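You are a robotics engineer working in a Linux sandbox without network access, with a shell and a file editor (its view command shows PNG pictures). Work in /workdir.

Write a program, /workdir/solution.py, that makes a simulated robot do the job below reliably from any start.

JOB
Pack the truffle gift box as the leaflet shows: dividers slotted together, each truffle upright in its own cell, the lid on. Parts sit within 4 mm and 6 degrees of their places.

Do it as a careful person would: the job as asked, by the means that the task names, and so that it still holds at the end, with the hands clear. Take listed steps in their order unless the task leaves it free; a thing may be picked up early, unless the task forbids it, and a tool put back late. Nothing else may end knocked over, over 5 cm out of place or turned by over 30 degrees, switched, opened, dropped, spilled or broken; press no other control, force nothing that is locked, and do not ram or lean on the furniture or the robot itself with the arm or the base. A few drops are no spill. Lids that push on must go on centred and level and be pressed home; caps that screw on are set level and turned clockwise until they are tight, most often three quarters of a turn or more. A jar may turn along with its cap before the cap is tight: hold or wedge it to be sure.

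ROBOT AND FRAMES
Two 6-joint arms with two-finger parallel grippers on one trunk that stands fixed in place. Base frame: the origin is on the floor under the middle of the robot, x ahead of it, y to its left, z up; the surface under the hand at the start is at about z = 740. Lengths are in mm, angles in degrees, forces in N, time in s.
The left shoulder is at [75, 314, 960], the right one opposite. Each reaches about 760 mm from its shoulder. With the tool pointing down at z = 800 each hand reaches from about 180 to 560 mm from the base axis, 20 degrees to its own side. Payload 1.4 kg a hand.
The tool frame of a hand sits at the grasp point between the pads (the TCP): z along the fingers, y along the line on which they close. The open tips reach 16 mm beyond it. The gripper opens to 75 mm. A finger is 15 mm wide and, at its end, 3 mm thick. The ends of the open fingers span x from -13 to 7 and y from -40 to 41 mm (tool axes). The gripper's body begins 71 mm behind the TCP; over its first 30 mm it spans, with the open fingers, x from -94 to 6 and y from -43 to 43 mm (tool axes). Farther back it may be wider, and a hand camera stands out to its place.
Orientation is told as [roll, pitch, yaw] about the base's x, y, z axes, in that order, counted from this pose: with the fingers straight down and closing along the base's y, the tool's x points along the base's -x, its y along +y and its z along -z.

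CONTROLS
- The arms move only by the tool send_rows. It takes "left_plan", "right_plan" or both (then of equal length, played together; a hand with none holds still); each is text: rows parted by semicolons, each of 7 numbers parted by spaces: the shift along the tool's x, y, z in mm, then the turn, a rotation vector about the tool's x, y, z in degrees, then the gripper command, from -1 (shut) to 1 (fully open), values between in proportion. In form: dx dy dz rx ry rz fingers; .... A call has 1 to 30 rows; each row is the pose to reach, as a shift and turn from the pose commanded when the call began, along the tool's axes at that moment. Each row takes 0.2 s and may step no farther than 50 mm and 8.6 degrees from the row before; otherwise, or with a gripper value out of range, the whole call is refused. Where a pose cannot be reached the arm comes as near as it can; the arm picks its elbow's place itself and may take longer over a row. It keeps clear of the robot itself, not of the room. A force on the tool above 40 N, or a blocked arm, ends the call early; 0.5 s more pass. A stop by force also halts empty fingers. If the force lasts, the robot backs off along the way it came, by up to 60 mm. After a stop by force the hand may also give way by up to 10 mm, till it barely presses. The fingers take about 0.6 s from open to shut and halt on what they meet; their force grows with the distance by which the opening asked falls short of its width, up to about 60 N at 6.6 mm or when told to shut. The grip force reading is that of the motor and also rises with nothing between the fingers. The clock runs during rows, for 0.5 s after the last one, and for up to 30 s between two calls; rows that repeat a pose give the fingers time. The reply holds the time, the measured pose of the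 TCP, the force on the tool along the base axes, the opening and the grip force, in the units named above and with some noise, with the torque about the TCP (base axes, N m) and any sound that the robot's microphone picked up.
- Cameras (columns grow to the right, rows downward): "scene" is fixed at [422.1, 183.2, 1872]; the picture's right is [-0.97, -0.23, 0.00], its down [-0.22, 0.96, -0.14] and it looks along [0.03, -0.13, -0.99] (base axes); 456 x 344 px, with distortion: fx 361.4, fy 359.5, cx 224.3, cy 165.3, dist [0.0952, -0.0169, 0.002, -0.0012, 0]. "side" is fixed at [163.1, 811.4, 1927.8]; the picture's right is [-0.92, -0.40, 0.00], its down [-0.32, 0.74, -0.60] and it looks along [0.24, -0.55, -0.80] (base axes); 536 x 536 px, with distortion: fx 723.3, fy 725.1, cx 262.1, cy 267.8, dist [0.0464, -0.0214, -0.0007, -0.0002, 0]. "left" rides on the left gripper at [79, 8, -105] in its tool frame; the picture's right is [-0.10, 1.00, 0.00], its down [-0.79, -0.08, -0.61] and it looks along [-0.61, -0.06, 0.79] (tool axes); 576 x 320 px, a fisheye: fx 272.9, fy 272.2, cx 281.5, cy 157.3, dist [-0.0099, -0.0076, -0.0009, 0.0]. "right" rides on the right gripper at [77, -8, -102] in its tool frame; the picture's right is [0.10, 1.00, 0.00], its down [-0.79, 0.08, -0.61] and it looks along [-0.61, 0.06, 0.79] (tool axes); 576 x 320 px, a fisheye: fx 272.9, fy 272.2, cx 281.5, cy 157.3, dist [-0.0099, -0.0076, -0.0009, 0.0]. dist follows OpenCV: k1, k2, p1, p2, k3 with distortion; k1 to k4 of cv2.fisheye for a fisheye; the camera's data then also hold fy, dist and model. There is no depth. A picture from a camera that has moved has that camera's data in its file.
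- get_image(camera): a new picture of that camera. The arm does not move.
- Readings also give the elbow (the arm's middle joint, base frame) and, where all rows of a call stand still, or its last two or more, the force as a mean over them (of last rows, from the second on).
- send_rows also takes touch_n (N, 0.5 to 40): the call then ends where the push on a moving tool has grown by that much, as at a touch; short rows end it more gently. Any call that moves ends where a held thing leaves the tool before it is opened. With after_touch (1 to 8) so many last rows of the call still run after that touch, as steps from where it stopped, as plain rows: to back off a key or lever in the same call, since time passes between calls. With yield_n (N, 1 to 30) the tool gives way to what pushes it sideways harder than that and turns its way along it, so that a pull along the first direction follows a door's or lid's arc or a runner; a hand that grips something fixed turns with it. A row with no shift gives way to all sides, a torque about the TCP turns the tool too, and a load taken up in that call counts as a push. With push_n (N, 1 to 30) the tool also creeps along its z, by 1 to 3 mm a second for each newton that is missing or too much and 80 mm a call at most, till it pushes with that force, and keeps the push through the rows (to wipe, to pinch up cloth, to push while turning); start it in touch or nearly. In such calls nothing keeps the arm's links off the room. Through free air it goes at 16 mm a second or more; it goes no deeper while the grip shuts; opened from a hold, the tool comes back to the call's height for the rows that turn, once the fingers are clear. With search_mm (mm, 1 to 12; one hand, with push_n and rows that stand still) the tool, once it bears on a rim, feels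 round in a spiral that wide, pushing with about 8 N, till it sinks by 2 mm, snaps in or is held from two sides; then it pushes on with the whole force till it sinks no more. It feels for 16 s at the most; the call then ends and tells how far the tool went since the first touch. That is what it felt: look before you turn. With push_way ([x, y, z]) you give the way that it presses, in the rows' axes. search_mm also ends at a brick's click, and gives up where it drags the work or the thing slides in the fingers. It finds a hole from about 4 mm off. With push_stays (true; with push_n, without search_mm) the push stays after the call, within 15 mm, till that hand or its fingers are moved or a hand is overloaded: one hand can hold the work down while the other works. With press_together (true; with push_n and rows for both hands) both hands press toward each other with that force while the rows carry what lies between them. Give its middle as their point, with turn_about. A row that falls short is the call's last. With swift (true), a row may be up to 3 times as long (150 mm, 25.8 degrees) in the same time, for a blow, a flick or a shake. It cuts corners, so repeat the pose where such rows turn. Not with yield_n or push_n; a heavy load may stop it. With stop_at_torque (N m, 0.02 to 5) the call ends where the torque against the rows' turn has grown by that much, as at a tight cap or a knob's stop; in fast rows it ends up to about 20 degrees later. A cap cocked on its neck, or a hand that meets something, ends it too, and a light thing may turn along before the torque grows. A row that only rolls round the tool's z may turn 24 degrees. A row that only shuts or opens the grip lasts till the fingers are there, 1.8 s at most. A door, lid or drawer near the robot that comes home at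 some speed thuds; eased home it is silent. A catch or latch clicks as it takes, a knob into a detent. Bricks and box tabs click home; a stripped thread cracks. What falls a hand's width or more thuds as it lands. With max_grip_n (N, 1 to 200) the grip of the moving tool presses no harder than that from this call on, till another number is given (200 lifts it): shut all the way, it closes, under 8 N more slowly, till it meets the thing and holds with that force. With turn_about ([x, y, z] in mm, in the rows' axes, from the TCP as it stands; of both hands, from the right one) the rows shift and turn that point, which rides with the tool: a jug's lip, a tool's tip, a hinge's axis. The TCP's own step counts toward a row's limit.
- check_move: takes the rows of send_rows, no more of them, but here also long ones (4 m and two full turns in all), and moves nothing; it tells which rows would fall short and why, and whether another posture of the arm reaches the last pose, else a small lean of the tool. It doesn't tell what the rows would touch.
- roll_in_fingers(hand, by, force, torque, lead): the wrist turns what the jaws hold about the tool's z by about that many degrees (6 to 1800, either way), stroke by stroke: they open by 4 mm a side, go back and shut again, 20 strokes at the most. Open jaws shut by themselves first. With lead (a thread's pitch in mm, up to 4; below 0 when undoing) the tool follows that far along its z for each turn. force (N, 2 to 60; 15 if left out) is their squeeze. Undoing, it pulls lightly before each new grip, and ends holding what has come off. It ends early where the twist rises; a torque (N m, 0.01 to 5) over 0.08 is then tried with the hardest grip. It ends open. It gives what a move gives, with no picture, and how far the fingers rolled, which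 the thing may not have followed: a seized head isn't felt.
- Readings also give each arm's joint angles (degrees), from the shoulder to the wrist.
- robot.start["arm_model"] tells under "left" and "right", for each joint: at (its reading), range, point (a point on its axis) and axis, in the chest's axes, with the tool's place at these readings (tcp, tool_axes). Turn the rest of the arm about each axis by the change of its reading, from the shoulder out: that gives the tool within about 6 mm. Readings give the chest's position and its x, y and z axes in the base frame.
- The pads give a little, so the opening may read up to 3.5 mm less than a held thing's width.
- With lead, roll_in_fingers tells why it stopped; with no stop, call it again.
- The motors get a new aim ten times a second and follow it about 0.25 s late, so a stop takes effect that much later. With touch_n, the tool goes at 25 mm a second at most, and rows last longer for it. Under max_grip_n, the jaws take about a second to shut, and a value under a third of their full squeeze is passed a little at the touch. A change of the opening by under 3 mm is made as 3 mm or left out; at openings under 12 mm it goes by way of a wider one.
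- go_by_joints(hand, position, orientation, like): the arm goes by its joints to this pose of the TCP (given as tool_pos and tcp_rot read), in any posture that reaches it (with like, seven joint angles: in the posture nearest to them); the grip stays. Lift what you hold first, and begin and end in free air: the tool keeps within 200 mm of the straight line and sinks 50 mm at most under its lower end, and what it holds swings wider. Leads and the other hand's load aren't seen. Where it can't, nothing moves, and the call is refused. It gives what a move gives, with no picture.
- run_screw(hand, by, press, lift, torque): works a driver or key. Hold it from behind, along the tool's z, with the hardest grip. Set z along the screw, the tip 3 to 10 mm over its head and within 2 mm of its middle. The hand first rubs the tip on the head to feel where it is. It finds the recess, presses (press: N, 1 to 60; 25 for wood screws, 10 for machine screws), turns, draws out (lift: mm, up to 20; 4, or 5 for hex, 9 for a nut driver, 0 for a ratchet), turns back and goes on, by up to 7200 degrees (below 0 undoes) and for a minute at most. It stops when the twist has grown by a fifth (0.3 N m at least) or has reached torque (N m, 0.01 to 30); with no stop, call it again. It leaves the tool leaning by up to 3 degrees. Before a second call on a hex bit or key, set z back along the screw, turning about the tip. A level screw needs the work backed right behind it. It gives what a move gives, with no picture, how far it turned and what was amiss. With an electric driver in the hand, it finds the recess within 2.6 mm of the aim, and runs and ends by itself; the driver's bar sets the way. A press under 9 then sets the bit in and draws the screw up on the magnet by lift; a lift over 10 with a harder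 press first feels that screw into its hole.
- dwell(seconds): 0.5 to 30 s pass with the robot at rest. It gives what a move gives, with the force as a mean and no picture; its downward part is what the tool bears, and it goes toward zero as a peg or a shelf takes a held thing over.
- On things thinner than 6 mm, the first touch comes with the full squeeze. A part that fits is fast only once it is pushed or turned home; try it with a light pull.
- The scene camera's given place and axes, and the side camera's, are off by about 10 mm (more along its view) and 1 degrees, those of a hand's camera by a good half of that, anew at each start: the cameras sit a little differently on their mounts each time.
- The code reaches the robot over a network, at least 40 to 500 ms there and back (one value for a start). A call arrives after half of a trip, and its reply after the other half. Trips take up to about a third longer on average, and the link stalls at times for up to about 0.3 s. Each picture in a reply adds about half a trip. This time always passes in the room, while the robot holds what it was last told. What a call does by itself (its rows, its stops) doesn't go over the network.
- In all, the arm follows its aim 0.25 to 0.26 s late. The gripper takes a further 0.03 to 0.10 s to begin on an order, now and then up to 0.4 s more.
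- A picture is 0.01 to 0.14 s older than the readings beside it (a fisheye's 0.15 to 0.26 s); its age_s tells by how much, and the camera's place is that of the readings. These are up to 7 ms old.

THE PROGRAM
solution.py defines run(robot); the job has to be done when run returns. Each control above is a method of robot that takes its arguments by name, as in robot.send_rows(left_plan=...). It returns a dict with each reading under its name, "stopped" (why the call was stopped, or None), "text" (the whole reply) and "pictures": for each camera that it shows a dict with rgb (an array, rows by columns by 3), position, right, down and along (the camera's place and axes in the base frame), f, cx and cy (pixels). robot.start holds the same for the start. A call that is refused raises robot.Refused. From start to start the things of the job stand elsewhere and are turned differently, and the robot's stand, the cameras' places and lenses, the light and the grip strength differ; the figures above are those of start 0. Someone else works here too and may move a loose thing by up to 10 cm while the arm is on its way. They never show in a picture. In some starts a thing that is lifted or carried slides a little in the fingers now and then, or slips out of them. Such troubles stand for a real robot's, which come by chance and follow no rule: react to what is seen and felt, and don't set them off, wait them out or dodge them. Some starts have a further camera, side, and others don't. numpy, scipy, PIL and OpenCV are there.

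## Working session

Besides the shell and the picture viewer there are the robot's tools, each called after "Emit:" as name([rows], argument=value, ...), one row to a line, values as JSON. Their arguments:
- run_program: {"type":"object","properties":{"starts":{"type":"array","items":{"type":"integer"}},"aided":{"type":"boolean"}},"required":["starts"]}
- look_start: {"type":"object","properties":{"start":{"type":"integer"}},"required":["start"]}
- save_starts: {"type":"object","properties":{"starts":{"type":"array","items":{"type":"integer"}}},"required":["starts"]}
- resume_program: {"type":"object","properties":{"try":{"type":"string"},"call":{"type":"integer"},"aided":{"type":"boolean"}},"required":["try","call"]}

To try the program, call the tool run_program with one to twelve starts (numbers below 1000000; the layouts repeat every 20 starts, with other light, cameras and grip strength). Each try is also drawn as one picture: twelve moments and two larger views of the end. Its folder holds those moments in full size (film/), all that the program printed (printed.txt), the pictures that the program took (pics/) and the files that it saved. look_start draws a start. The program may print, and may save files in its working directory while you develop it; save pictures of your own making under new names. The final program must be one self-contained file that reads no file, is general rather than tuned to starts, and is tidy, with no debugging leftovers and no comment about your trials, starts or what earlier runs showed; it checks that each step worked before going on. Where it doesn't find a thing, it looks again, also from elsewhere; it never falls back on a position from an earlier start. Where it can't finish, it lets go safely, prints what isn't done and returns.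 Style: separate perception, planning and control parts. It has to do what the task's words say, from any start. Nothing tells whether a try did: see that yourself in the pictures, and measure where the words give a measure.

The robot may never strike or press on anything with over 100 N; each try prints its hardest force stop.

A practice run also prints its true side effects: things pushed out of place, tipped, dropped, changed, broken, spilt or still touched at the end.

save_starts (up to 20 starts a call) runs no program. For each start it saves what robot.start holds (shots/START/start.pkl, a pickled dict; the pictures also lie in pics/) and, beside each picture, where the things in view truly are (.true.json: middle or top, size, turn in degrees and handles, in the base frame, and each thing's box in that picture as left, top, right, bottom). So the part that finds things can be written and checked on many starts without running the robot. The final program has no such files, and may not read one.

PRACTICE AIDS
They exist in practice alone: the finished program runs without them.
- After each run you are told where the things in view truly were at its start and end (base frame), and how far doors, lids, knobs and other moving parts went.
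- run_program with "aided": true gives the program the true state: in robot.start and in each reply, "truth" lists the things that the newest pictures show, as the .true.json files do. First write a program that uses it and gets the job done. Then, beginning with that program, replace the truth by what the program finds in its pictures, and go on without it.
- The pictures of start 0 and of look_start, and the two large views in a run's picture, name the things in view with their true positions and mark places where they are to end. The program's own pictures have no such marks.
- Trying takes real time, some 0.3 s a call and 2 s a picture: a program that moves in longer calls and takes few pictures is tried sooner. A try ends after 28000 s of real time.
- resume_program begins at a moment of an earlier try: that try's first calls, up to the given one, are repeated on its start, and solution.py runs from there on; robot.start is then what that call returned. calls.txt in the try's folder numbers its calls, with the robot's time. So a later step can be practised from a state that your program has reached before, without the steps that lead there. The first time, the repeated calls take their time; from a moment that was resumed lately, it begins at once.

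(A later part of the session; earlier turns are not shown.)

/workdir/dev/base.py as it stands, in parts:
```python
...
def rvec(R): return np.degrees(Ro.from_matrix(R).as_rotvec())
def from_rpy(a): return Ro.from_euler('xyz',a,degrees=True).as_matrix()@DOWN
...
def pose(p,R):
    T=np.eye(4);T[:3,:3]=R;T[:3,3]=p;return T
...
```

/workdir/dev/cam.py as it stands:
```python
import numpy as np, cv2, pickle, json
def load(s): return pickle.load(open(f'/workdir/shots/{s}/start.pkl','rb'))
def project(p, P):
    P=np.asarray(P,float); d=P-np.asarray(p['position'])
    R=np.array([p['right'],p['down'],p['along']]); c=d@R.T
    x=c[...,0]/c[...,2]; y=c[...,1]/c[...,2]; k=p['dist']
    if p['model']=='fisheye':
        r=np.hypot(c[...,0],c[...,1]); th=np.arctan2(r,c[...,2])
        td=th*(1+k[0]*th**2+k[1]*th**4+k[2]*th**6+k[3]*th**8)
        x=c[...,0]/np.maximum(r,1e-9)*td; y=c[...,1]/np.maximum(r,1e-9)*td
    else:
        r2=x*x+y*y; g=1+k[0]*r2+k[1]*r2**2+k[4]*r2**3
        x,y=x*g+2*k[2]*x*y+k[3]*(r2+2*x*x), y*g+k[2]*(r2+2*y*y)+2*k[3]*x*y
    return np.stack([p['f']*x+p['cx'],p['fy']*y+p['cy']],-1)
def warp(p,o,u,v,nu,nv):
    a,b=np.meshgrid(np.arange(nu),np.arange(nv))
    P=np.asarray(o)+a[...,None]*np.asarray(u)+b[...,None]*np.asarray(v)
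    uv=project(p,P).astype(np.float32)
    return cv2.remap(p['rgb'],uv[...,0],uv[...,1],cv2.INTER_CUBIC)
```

View /tmp/a.png

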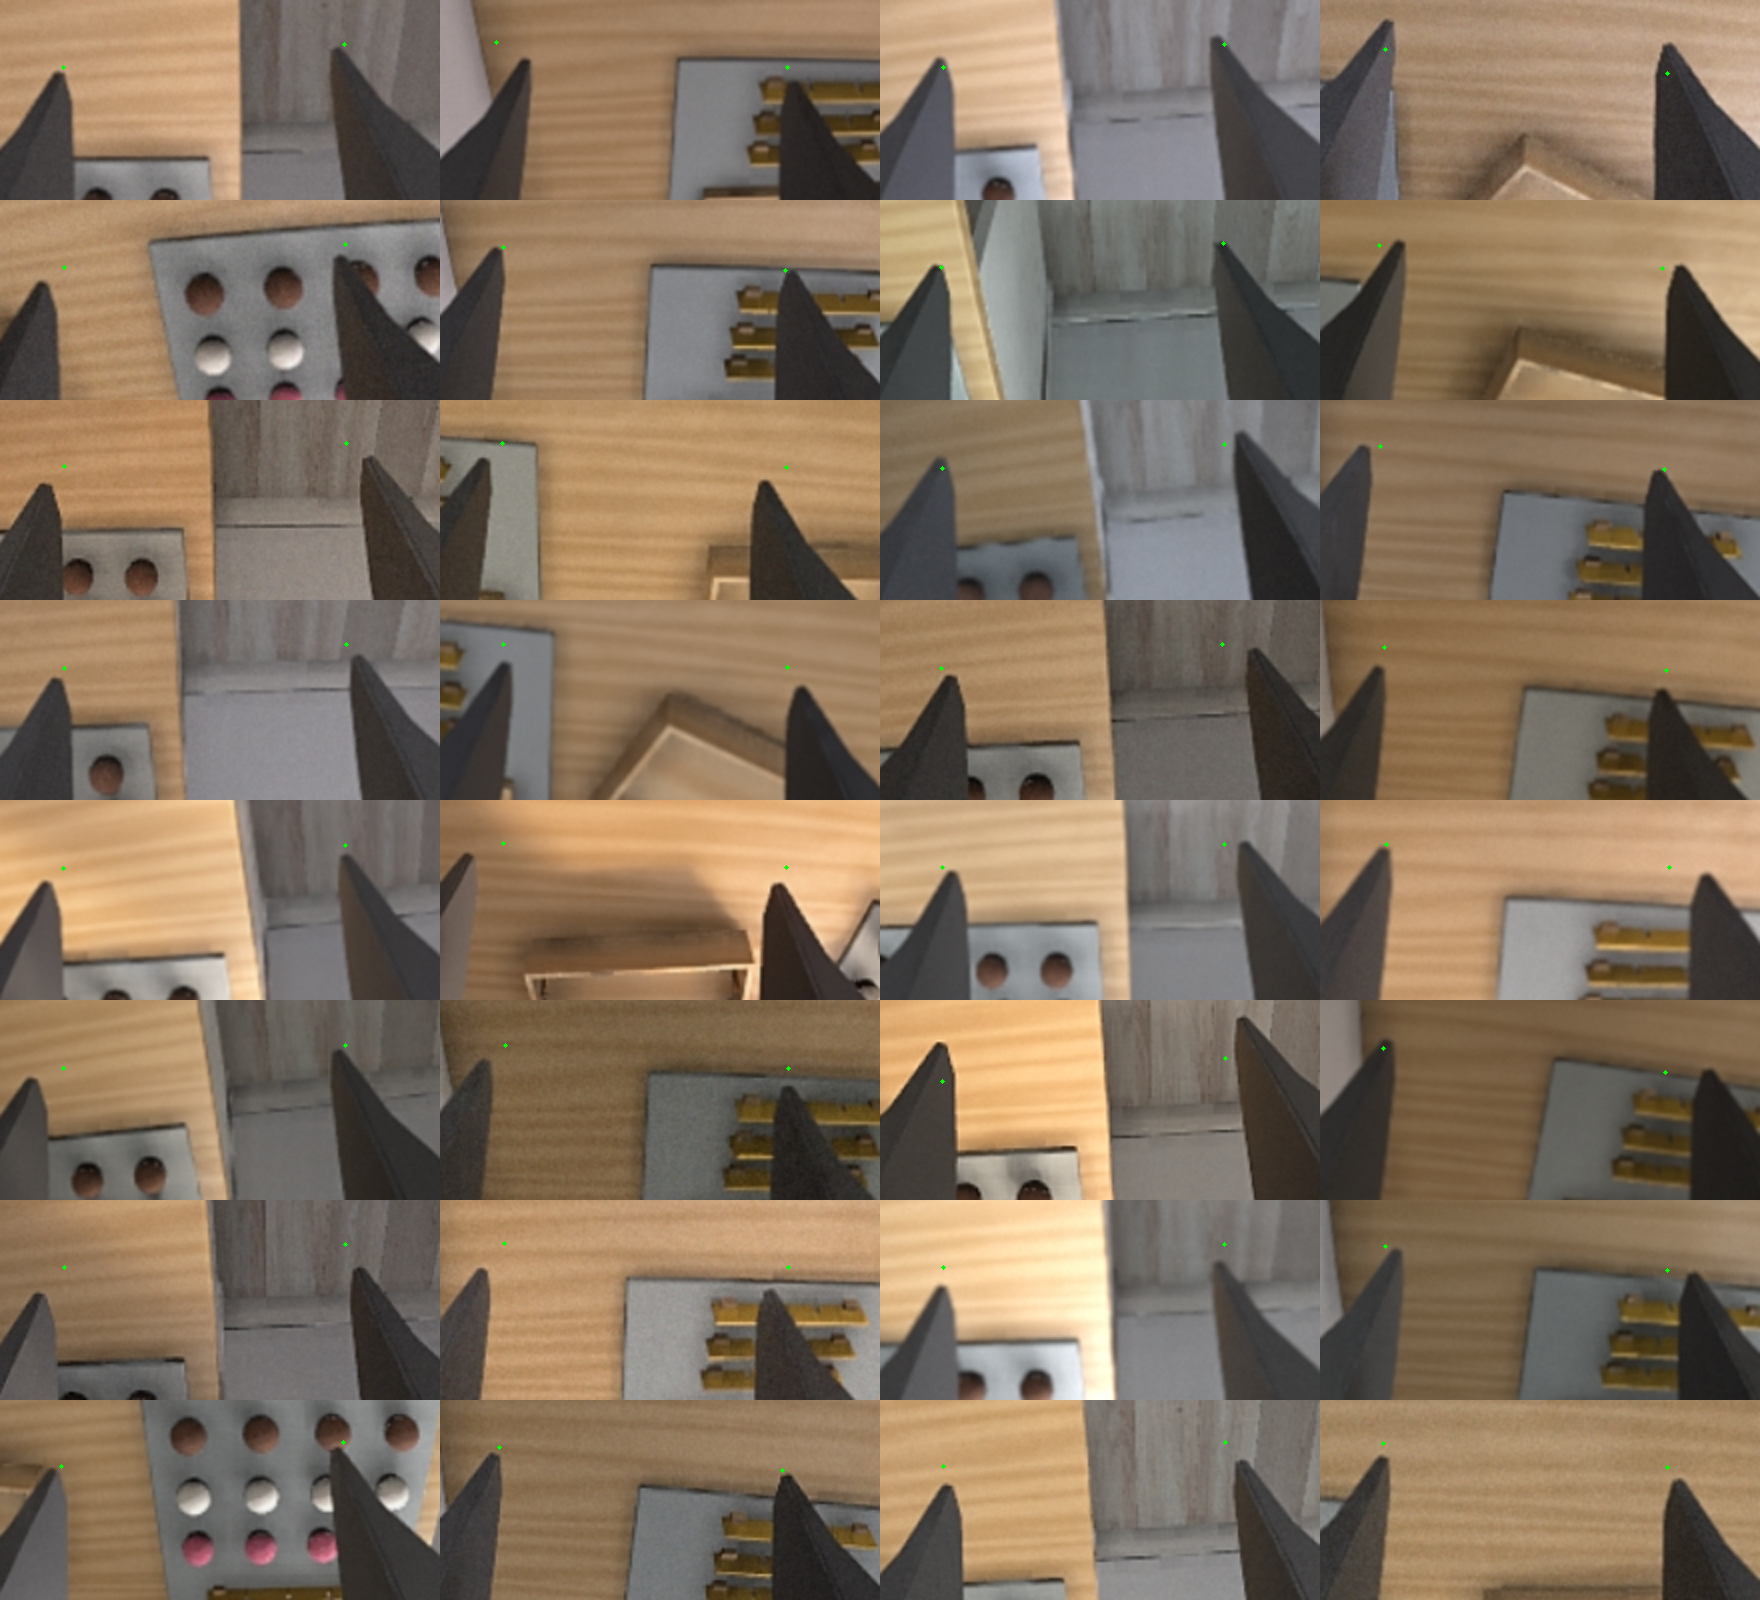

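```bash
cd /workdir; cat > dev/t2.py <<'E'
import sys; sys.path.insert(0,'dev')
from cam import *
from base import *
L=pickle.load(open('runs/003_start0/log.pkl','rb'))
for e in L[:8]+L[26:36]:
    p=e['pic'];h=e['hand'];d=e['read'];T=pose(d[h+'_tool_pos'],from_rpy(d[h+'_tcp_rot']))
    C=pose(p['position'],np.array([p['right'],p['down'],p['along']]).T);M=np.linalg.inv(T)@C
    print(e['tag'],h,M[:3,3],rvec(M[:3,:3]),d[h+'_gripper_width'],p['age_s'])
ims=[]
for i in (0,2,4,5):
    im=L[i]['pic']['rgb'][::-1,::-1,::-1][0:210,110:470]
    im=(255*np.clip(im/140.,0,1)**0.8).astype(np.uint8)
    ims.append(cv2.resize(im,None,fx=2.6,fy=2.6,interpolation=cv2.INTER_CUBIC))
for i in (26,28):
    im=L[i]['pic']['rgb'][::-1,::-1,::-1][0:210,110:470]
    im=(255*np.clip(im/140.,0,1)**0.8).astype(np.uint8)
    ims.append(cv2.resize(im,None,fx=2.6,fy=2.6,interpolation=cv2.INTER_CUBIC))
cv2.imwrite('/tmp/a.png',np.vstack([np.hstack(ims[i:i+2]) for i in range(0,6,2)]))
E
python3 dev/t2.py
```

```text
fing left [  78.84    7.62 -105.13] [-28.42 -31.34  91.77] 74.9 0.187
fing left [  78.93    7.94 -104.91] [-28.34 -31.33  91.67] 55.9 0.184
fing left [  78.93    7.94 -104.91] [-28.31 -31.32  91.72] 41.0 0.174
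fing left [  79.03    7.9  -104.98] [-28.32 -31.37  91.74] 25.9 0.168
fing left [  79.      7.78 -105.18] [-28.32 -31.36  91.73] 11.0 0.185
fing left [  78.98    7.78 -105.04] [-28.35 -31.36  91.71] 0.0 0.189
fing left [  78.98    7.78 -105.04] [-28.36 -31.4   91.74] 74.9 0.172
lmat left [  78.95    7.82 -104.99] [-28.38 -31.25  91.71] 74.9 0.174
fing right [  76.47   -7.23 -101.57] [-30.52 -27.73  81.02] 74.9 0.236
fing right [  76.5    -7.24 -101.46] [-30.56 -27.7   81.09] 55.9 0.253
fing right [  76.26   -7.04 -101.35] [-30.52 -27.64  81.03] 41.0 0.257
fing right [  76.33   -6.74 -101.32] [-30.5  -27.69  81.02] 25.9 0.227
fing right [  76.17   -6.91 -101.75] [-30.46 -27.65  81.1 ] 11.0 0.227
fing right [  76.27   -7.01 -101.75] [-30.46 -27.65  81.11] 0.0 0.231
fing right [  76.26   -7.04 -101.75] [-30.47 -27.63  81.06] 74.9 0.238
rmat right [  76.27   -7.28 -101.59] [-30.51 -27.67  81.01] 74.9 0.236
rmat right [  76.35   -7.15 -101.51] [-30.51 -27.7   81.09] 74.9 0.229
rmat right [  76.52   -8.46 -101.48] [-30.55 -27.61  81.12] 74.9 0.245
```

View /tmp/a.png

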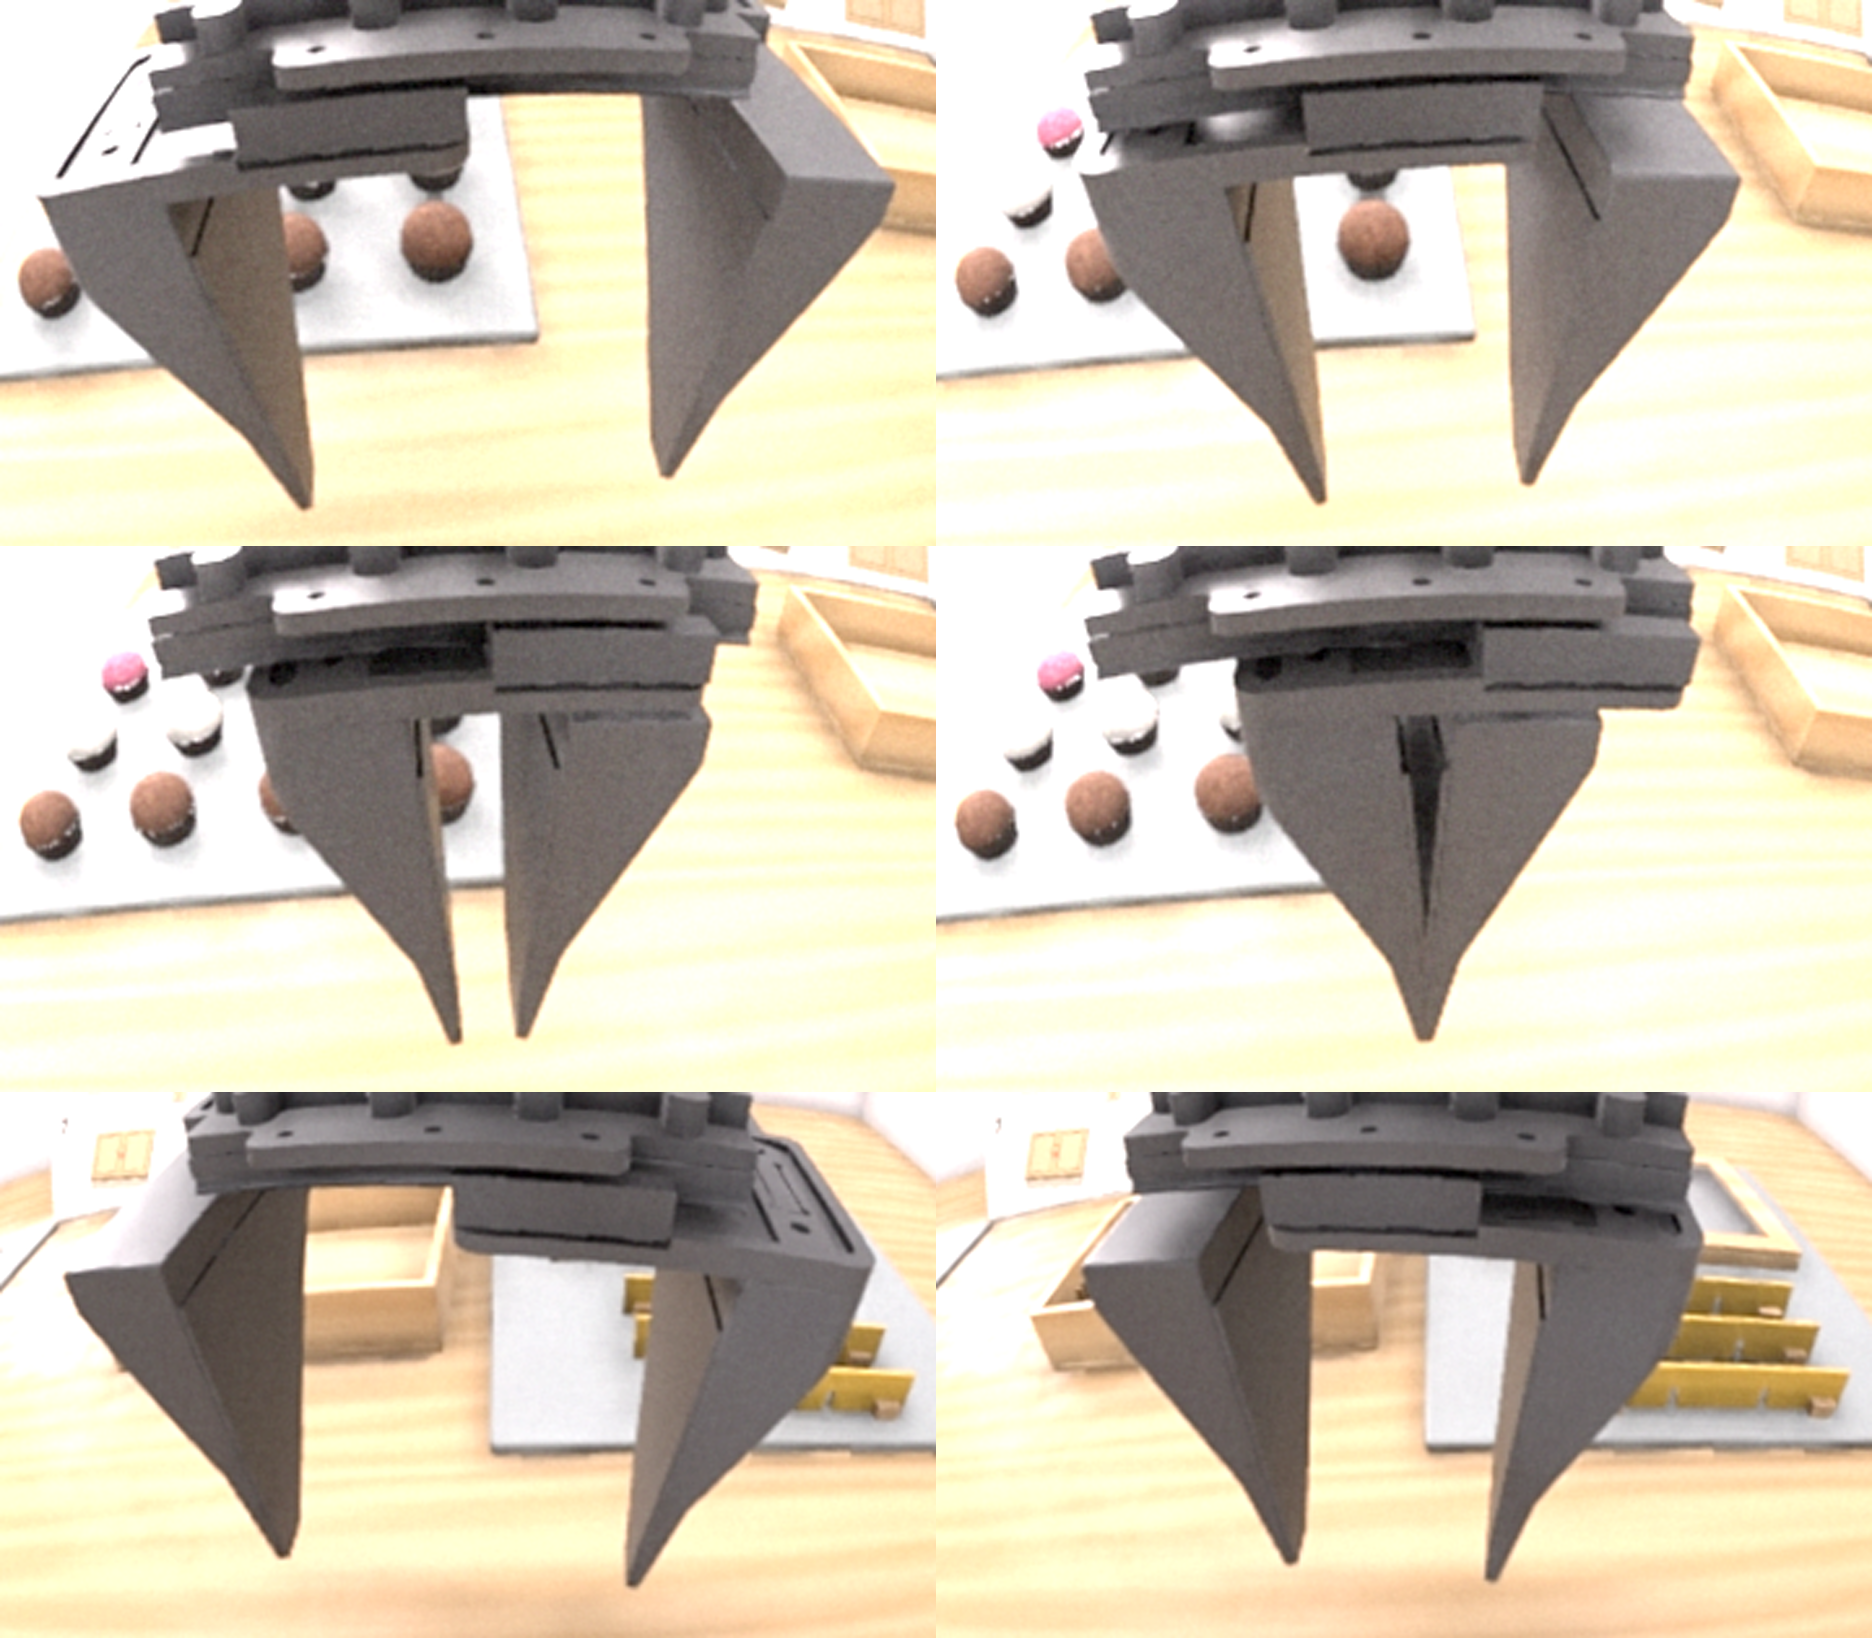

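```bash
mkdir -p /workdir/src; cd /workdir; cat > src/10_geom.py <<'E'
import numpy as np
import cv2
from scipy.spatial.transform import Rotation


# ======================================================================
# Geometry: poses are 4 x 4 matrices, lengths mm, angles degrees
# ======================================================================

FINGERS_DOWN = np.diag([-1.0, 1.0, -1.0])


def rot(vector):
    return Rotation.from_rotvec(np.radians(vector)).as_matrix()


def rot_vector(R):
    return np.degrees(Rotation.from_matrix(R).as_rotvec())


def pose(position=(0, 0, 0), R=None):
    T = np.eye(4)
    T[:3, 3] = position
    if R is not None:
        T[:3, :3] = R
    return T


def shift(x=0.0, y=0.0, z=0.0):
    return pose((x, y, z))


def turn(x=0.0, y=0.0, z=0.0):
    return pose(R=rot([x, y, z]))


def twist(x):
    """The pose for a shift x[:3] and a rotation vector x[3:6]."""
    return pose(x[:3], rot(x[3:6]))


def untwist(T):
    return np.concatenate([T[:3, 3], rot_vector(T[:3, :3])])


def inverse(T):
    return pose(-T[:3, :3].T @ T[:3, 3], T[:3, :3].T)


def apply(T, points):
    return np.asarray(points, float) @ T[:3, :3].T + T[:3, 3]


def unit(v):
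    return v / np.maximum(np.linalg.norm(v, axis=-1, keepdims=True), 1e-9)


def wrap(angle, period=360.0):
    return (angle + period / 2) % period - period / 2


def heading(T):
    """The direction of the pose's x axis on the table."""
    return np.degrees(np.arctan2(T[1, 0], T[0, 0]))


def tilt(T):
    """The angle between the pose's z axis and the vertical."""
    return np.degrees(np.arccos(np.clip(T[2, 2], -1, 1)))


def flat_pose(x, y, z, yaw):
    return pose((x, y, z), rot([0, 0, yaw]))


def tool_pose(position, yaw=0.0, pitch=0.0, roll=0.0):
    """A tool pose whose camera looks along yaw.

    Pitch leans the fingertips away from the camera, roll to its left.
    """
    R = rot([0, 0, yaw]) @ rot([0, -pitch, 0]) @ rot([roll, 0, 0])
    return pose(position, R @ FINGERS_DOWN)


E
cat > src/30_view.py <<'E'
class View:
    """One picture with its lens; points are given in the camera's frame."""

    BINS = 12

    def __init__(self, picture):
        self.rgb = np.asarray(picture["rgb"])
        self.height, self.width = self.rgb.shape[:2]
        self.focal = np.array([picture["f"], picture.get("fy", picture["f"])])
        self.centre = np.array([picture["cx"], picture["cy"]])
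        self.dist = np.concatenate([np.asarray(picture.get("dist", []), float), np.zeros(5)])
        self.fisheye = picture.get("model") == "fisheye"
        axes = np.array([picture["right"], picture["down"], picture["along"]]).T
        self.pose = pose(picture["position"], Rotation.from_matrix(axes).as_matrix())
        self.image = cv2.GaussianBlur(self.rgb.astype(np.float32), (0, 0), 0.6)
        self.free = np.zeros(self.rgb.shape[:2], np.uint8)
        self.free[3:-3, 3:-3] = 1
        if self.fisheye:
            rows, columns = np.mgrid[:self.height, :self.width]
            self.free[np.hypot(columns - self.centre[0], rows - self.centre[1]) > 1.02 * self.focal[0]] = 0
        self._responses = {}

    def _distort(self, x, y):
        k = self.dist
        r2 = x * x + y * y
        if self.fisheye:
            gain = 1 + r2 * (k[0] + r2 * (k[1] + r2 * (k[2] + r2 * k[3])))
            return x * gain, y * gain
        r2 = np.minimum(r2, 1.5)
        gain = 1 + r2 * (k[0] + r2 * (k[1] + r2 * k[4]))
        return (x * gain + 2 * k[2] * x * y + k[3] * (r2 + 2 * x * x),
                y * gain + k[2] * (r2 + 2 * y * y) + 2 * k[3] * x * y)

    def pixels(self, points):
        x, y, z = points[..., 0], points[..., 1], points[..., 2]
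        if self.fisheye:
            r = np.maximum(np.hypot(x, y), 1e-6)
            scale = np.minimum(np.arctan2(r, z), 1.6) / r
        else:
            scale = 1 / np.maximum(z, 1.0)
        return np.stack(self._distort(x * scale, y * scale), -1) * self.focal + self.centre

    def rays(self, pixels):
        goal = (np.asarray(pixels, float) - self.centre) / self.focal
        p = goal.copy()
        for _ in range(8):
            p += goal - np.stack(self._distort(p[..., 0], p[..., 1]), -1)
        if not self.fisheye:
            return unit(np.concatenate([p, np.ones_like(p[..., :1])], -1))
        angle = np.linalg.norm(p, axis=-1, keepdims=True)
        return np.concatenate([unit(p) * np.sin(angle), np.cos(angle)], -1)

    def outline(self, points, tangents):
        """The pixels of edge points and the edges' normals in the picture."""
        at = self.pixels(points)
        along = unit(self.pixels(points + 0.5 * tangents) - at)
        return at, np.stack([-along[..., 1], along[..., 0]], -1)

    def _indices(self, at):
        return (np.clip(np.rint(at[..., 1]).astype(int), 0, self.height - 1),
                np.clip(np.rint(at[..., 0]).astype(int), 0, self.width - 1))

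    def shows(self, at):
        return self.free[self._indices(at)] > 0

    def hide(self, corners, margin):
        """Leaves the convex hull of these points out of all later searches."""
        hull = cv2.convexHull(np.rint(self.pixels(corners)).astype(np.int32))
        cv2.fillConvexPoly(self.free, hull, 0)
        cv2.polylines(self.free, [hull], True, 0, 2 * margin + 1)
        self._responses = {}

    def colours(self, at):
        flat = np.asarray(at, np.float32).reshape(-1, at.shape[-2], 2)
        found = cv2.remap(self.image, flat, None, cv2.INTER_LINEAR, borderMode=cv2.BORDER_REPLICATE)
        return found.reshape(at.shape[:-1] + (3,))

    def edge_response(self, at, normals, spread):
        """How clearly an edge with this normal passes within some pixels of each place, 0 to 1."""
        if spread not in self._responses:
            self._responses[spread] = self._response_maps(spread)
        angle = np.arctan2(normals[..., 1], normals[..., 0])
        bins = np.rint(angle * self.BINS / np.pi).astype(int) % self.BINS
        return self._responses[spread][(bins,) + self._indices(at)]

    def _response_maps(self, spread):
        if 0 not in self._responses:
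            smooth = cv2.GaussianBlur(self.image, (0, 0), 0.8)
            level = cv2.GaussianBlur(smooth.mean(2), (0, 0), 2)[..., None] + 25
            gx = cv2.Sobel(smooth, -1, 1, 0, scale=1 / 8) / level
            gy = cv2.Sobel(smooth, -1, 0, 1, scale=1 / 8) / level
            xx, xy, yy = (gx * gx).sum(2), (gx * gy).sum(2), (gy * gy).sum(2)
            strength = np.sqrt(xx + yy)
            strength = strength ** 2 / (strength ** 2 + 0.045 ** 2)
            direction = 0.5 * np.arctan2(2 * xy, xx - yy)
            self._responses[0] = np.array(
                [strength * np.cos(direction - i * np.pi / self.BINS) ** 16 * self.free
                 for i in range(self.BINS)], np.float32)
        if spread == 0:
            return self._responses[0]
        disc = cv2.getStructuringElement(cv2.MORPH_ELLIPSE, (2 * (spread // 2) + 1,) * 2)
        return np.array([cv2.GaussianBlur(cv2.dilate(m, disc), (0, 0), 0.6 * spread)
                         for m in self._responses[0]])

    def edges_near(self, at, normals, reach, count=4):
        """The offsets along the normals and the strengths of the clearest edges within reach."""
        steps = np.arange(-reach - 1.5, reach + 1.6, 0.5)
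        line = at[:, None] + steps[:, None] * normals[:, None]
        along = np.stack([normals[:, 1], -normals[:, 0]], -1)[:, None]
        profile = sum(self.colours(line + d * along) for d in (-2, -1, 0, 1, 2)) / 5
        slope = np.linalg.norm(profile[:, 4:] + profile[:, 3:-1] - profile[:, 1:-3] - profile[:, :-4], axis=2)
        slope /= 3 * (profile.mean((1, 2))[:, None] + 25)
        before, here, after = slope[:, :-2], slope[:, 1:-1], slope[:, 2:]
        peak = (here > before) & (here >= after) & self.shows(line[:, 3:-3])
        offsets = steps[3:-3] + 0.25 * (after - before) / np.maximum(2 * here - before - after, 1e-9)
        strength = np.where(peak, here, 0.0)
        best = np.argsort(-strength, 1)[:, :count]
        strength = np.take_along_axis(strength, best, 1)
        return np.where(strength > 0, np.take_along_axis(offsets, best, 1), 0.0), strength


E
cat > dev/lib.py <<'E'
import glob,pickle,json,sys
_src=''.join(open(f).read() for f in sorted(glob.glob('/workdir/src/*.py')))
open('/tmp/_all.py','w').write(_src)
exec(compile(_src,'/tmp/_all.py','exec'))
np.set_printoptions(precision=2,suppress=True,linewidth=170)
def load(s): return pickle.load(open(f'/workdir/shots/{s}/start.pkl','rb'))
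def from_rpy(a): return Rotation.from_euler('xyz',a,degrees=True).as_matrix()@FINGERS_DOWN
def read_pose(d,h): return pose(d[h+'_tool_pos'],from_rpy(d[h+'_tcp_rot']))
def draw(view,pts,sc=2,cols=None,crop=None):
    im=cv2.resize(view.rgb[...,::-1],None,fx=sc,fy=sc,interpolation=cv2.INTER_CUBIC)
    if not isinstance(pts,list): pts=[pts]
    for k,P in enumerate(pts):
        c=(cols or [(0,255,0),(255,0,255),(255,255,0),(0,0,255),(255,0,0)])[k%5]
        for u in view.pixels(P):
            x,y=np.rint((u+.5)*sc-.5).astype(int)
            if 0<=x<im.shape[1] and 0<=y<im.shape[0]: im[y:y+1+(sc>2),x:x+1+(sc>2)]=c
    if view.fisheye: im=im[::-1,::-1].copy()
    if crop: im=im[int(crop[1]*sc):int(crop[3]*sc),int(crop[0]*sc):int(crop[2]*sc)]
    return im
def sheet(ims,cols,out='/tmp/a.png'):
    H=max(i.shape[0] for i in ims);W=max(i.shape[1] for i in ims)
    ims=[cv2.copyMakeBorder(i,0,H-i.shape[0],0,W-i.shape[1],0) for i in ims]
    while len(ims)%cols: ims.append(ims[0]*0)
    cv2.imwrite(out,np.vstack([np.hstack(ims[i:i+cols]) for i in range(0,len(ims),cols)]))
E
cat > src/35_fit.py <<'E'
def sample_edges(polylines, spacing):
    """Points and tangents along polylines, clear of their corners."""
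    points, tangents = [], []
    for line in polylines:
        line = np.asarray(line, float)
        for a, b in zip(line[:-1], line[1:]):
            count = max(1, int(round(np.linalg.norm(b - a) / spacing)))
            points.append(a + (np.arange(count)[:, None] + 0.5) / count * (b - a))
            tangents.append(np.tile(unit(b - a), (count, 1)))
    return np.vstack(points), np.vstack(tangents)


class Fit:
    """Fits parameters so that modelled edges fall on the edges in pictures.

    place(x) gives, for each of the views, edge points and tangents in its
    camera's frame. spread holds the prior standard deviations of x round zero.
    """

    def __init__(self, views, place, spread):
        self.views, self.place = views, place
        self.spread = np.asarray(spread, float)
        self.x = np.zeros(len(self.spread))
        self.covariance = np.diag(self.spread ** 2)
        self.matched = [np.zeros(0, bool) for _ in views]
        self.shown = [np.zeros(0, bool) for _ in views]

    def _pixels(self, x):
        return np.vstack([view.pixels(points) for view, (points, _) in zip(self.views, self.place(x))])

    def refine(self, reaches=(6, 4, 2.5, 2)):
        for reach in reaches:
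            self._step(reach)
        return self

    def _step(self, reach):
        outlines = [view.outline(*edges) for view, edges in zip(self.views, self.place(self.x))]
        self.shown = [view.shows(at) for view, (at, _) in zip(self.views, outlines)]
        found = [view.edges_near(at, normals, reach) for view, (at, normals) in zip(self.views, outlines)]
        at, normals = (np.vstack(part) for part in zip(*outlines))
        offsets, strengths = (np.vstack(part) for part in zip(*found))
        clear = strengths ** 2 / (strengths ** 2 + 0.04 ** 2) * np.concatenate(self.shown)[:, None]
        jacobian = np.stack([((self._pixels(self.x + 0.01 * e) - at) * normals).sum(1) / 0.01
                             for e in np.eye(len(self.x))], 1)
        prior = np.diag(self.spread ** -2.0)
        step = np.zeros(len(self.x))
        rows = np.arange(len(at))
        for width in np.geomspace(0.6 * reach, max(0.25 * reach, 0.6), 5):
            misses = offsets - (jacobian @ step)[:, None]
            weights = clear / (1 + (misses / width) ** 2) ** 2
            chosen = weights.argmax(1)
            weight = weights[rows, chosen] / max(width, 1.0) ** 2
            information = jacobian.T @ (jacobian * weight[:, None]) + prior
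            step = np.linalg.solve(information, jacobian.T @ (weight * offsets[rows, chosen]) - prior @ self.x)
        self.x = self.x + step
        self.covariance = np.linalg.inv(information)
        self.misses = offsets[rows, chosen] - jacobian @ step
        self.weights = weights[rows, chosen]
        good = (np.abs(self.misses) < 1.0) & (clear[rows, chosen] > 0.25)
        self.matched = np.split(good, np.cumsum([len(s) for s in self.shown])[:-1])

    @property
    def support(self):
        """The share of the visible model edges that the pictures confirm."""
        return sum(m.sum() for m in self.matched) / max(1, sum(s.sum() for s in self.shown))

    @property
    def deviation(self):
        return np.sqrt(np.diag(self.covariance))


E
cat > dev/fing.py <<'E'
from lib import *
NOM={'left':pose([79,7.8,-105],rot([-28.37,-31.35,91.73])),'right':pose([79,-7.8,-104.2],rot([-30.53,-27.72,81.08]))}
L=pickle.load(open('/workdir/runs/003_start0/log.pkl','rb'))
G=np.array([6,2,16, 6,5.5,0, 6,21,-38, -4,0,16, -50,0,-40, 6,0,16.])
def lines(g,w):
    v=g.reshape(-1,3);out=[]
    for s in (1,-1):
        f=lambda p:np.array([p[0],s*(p[1]+w/2),p[2]])
        out+=[(f(v[0]),f(v[1]),8),(f(v[1]),f(v[2]),16)]
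        if w>30: out+=[(f(v[3]),f(v[4]),20)]
        out+=[(f(v[5]),f(v[0]),1)]
    return out
def pts(g,w):
    P=[];D=[]
    for a,b,n in lines(g,w):
        t=np.linspace(.1,.9,n) if n>1 else np.array([.5])
        P.append(a+t[:,None]*(b-a));D.append(np.tile(unit(b-a),(n,1)))
    return np.vstack(P),np.vstack(D)
if __name__=='__main__':
  ims=[]
  for i in (0,2,5,26,28,31):
    e=L[i];v=View(e['pic']);w=e['read'][e['hand']+'_gripper_width']
    ims.append(draw(v,apply(inverse(NOM[e['hand']]),pts(G,w)[0]),3,crop=(130,0,440,220)))
  sheet(ims,2)
E
cd dev; python3 fing.py
```

```text
(no output)
```

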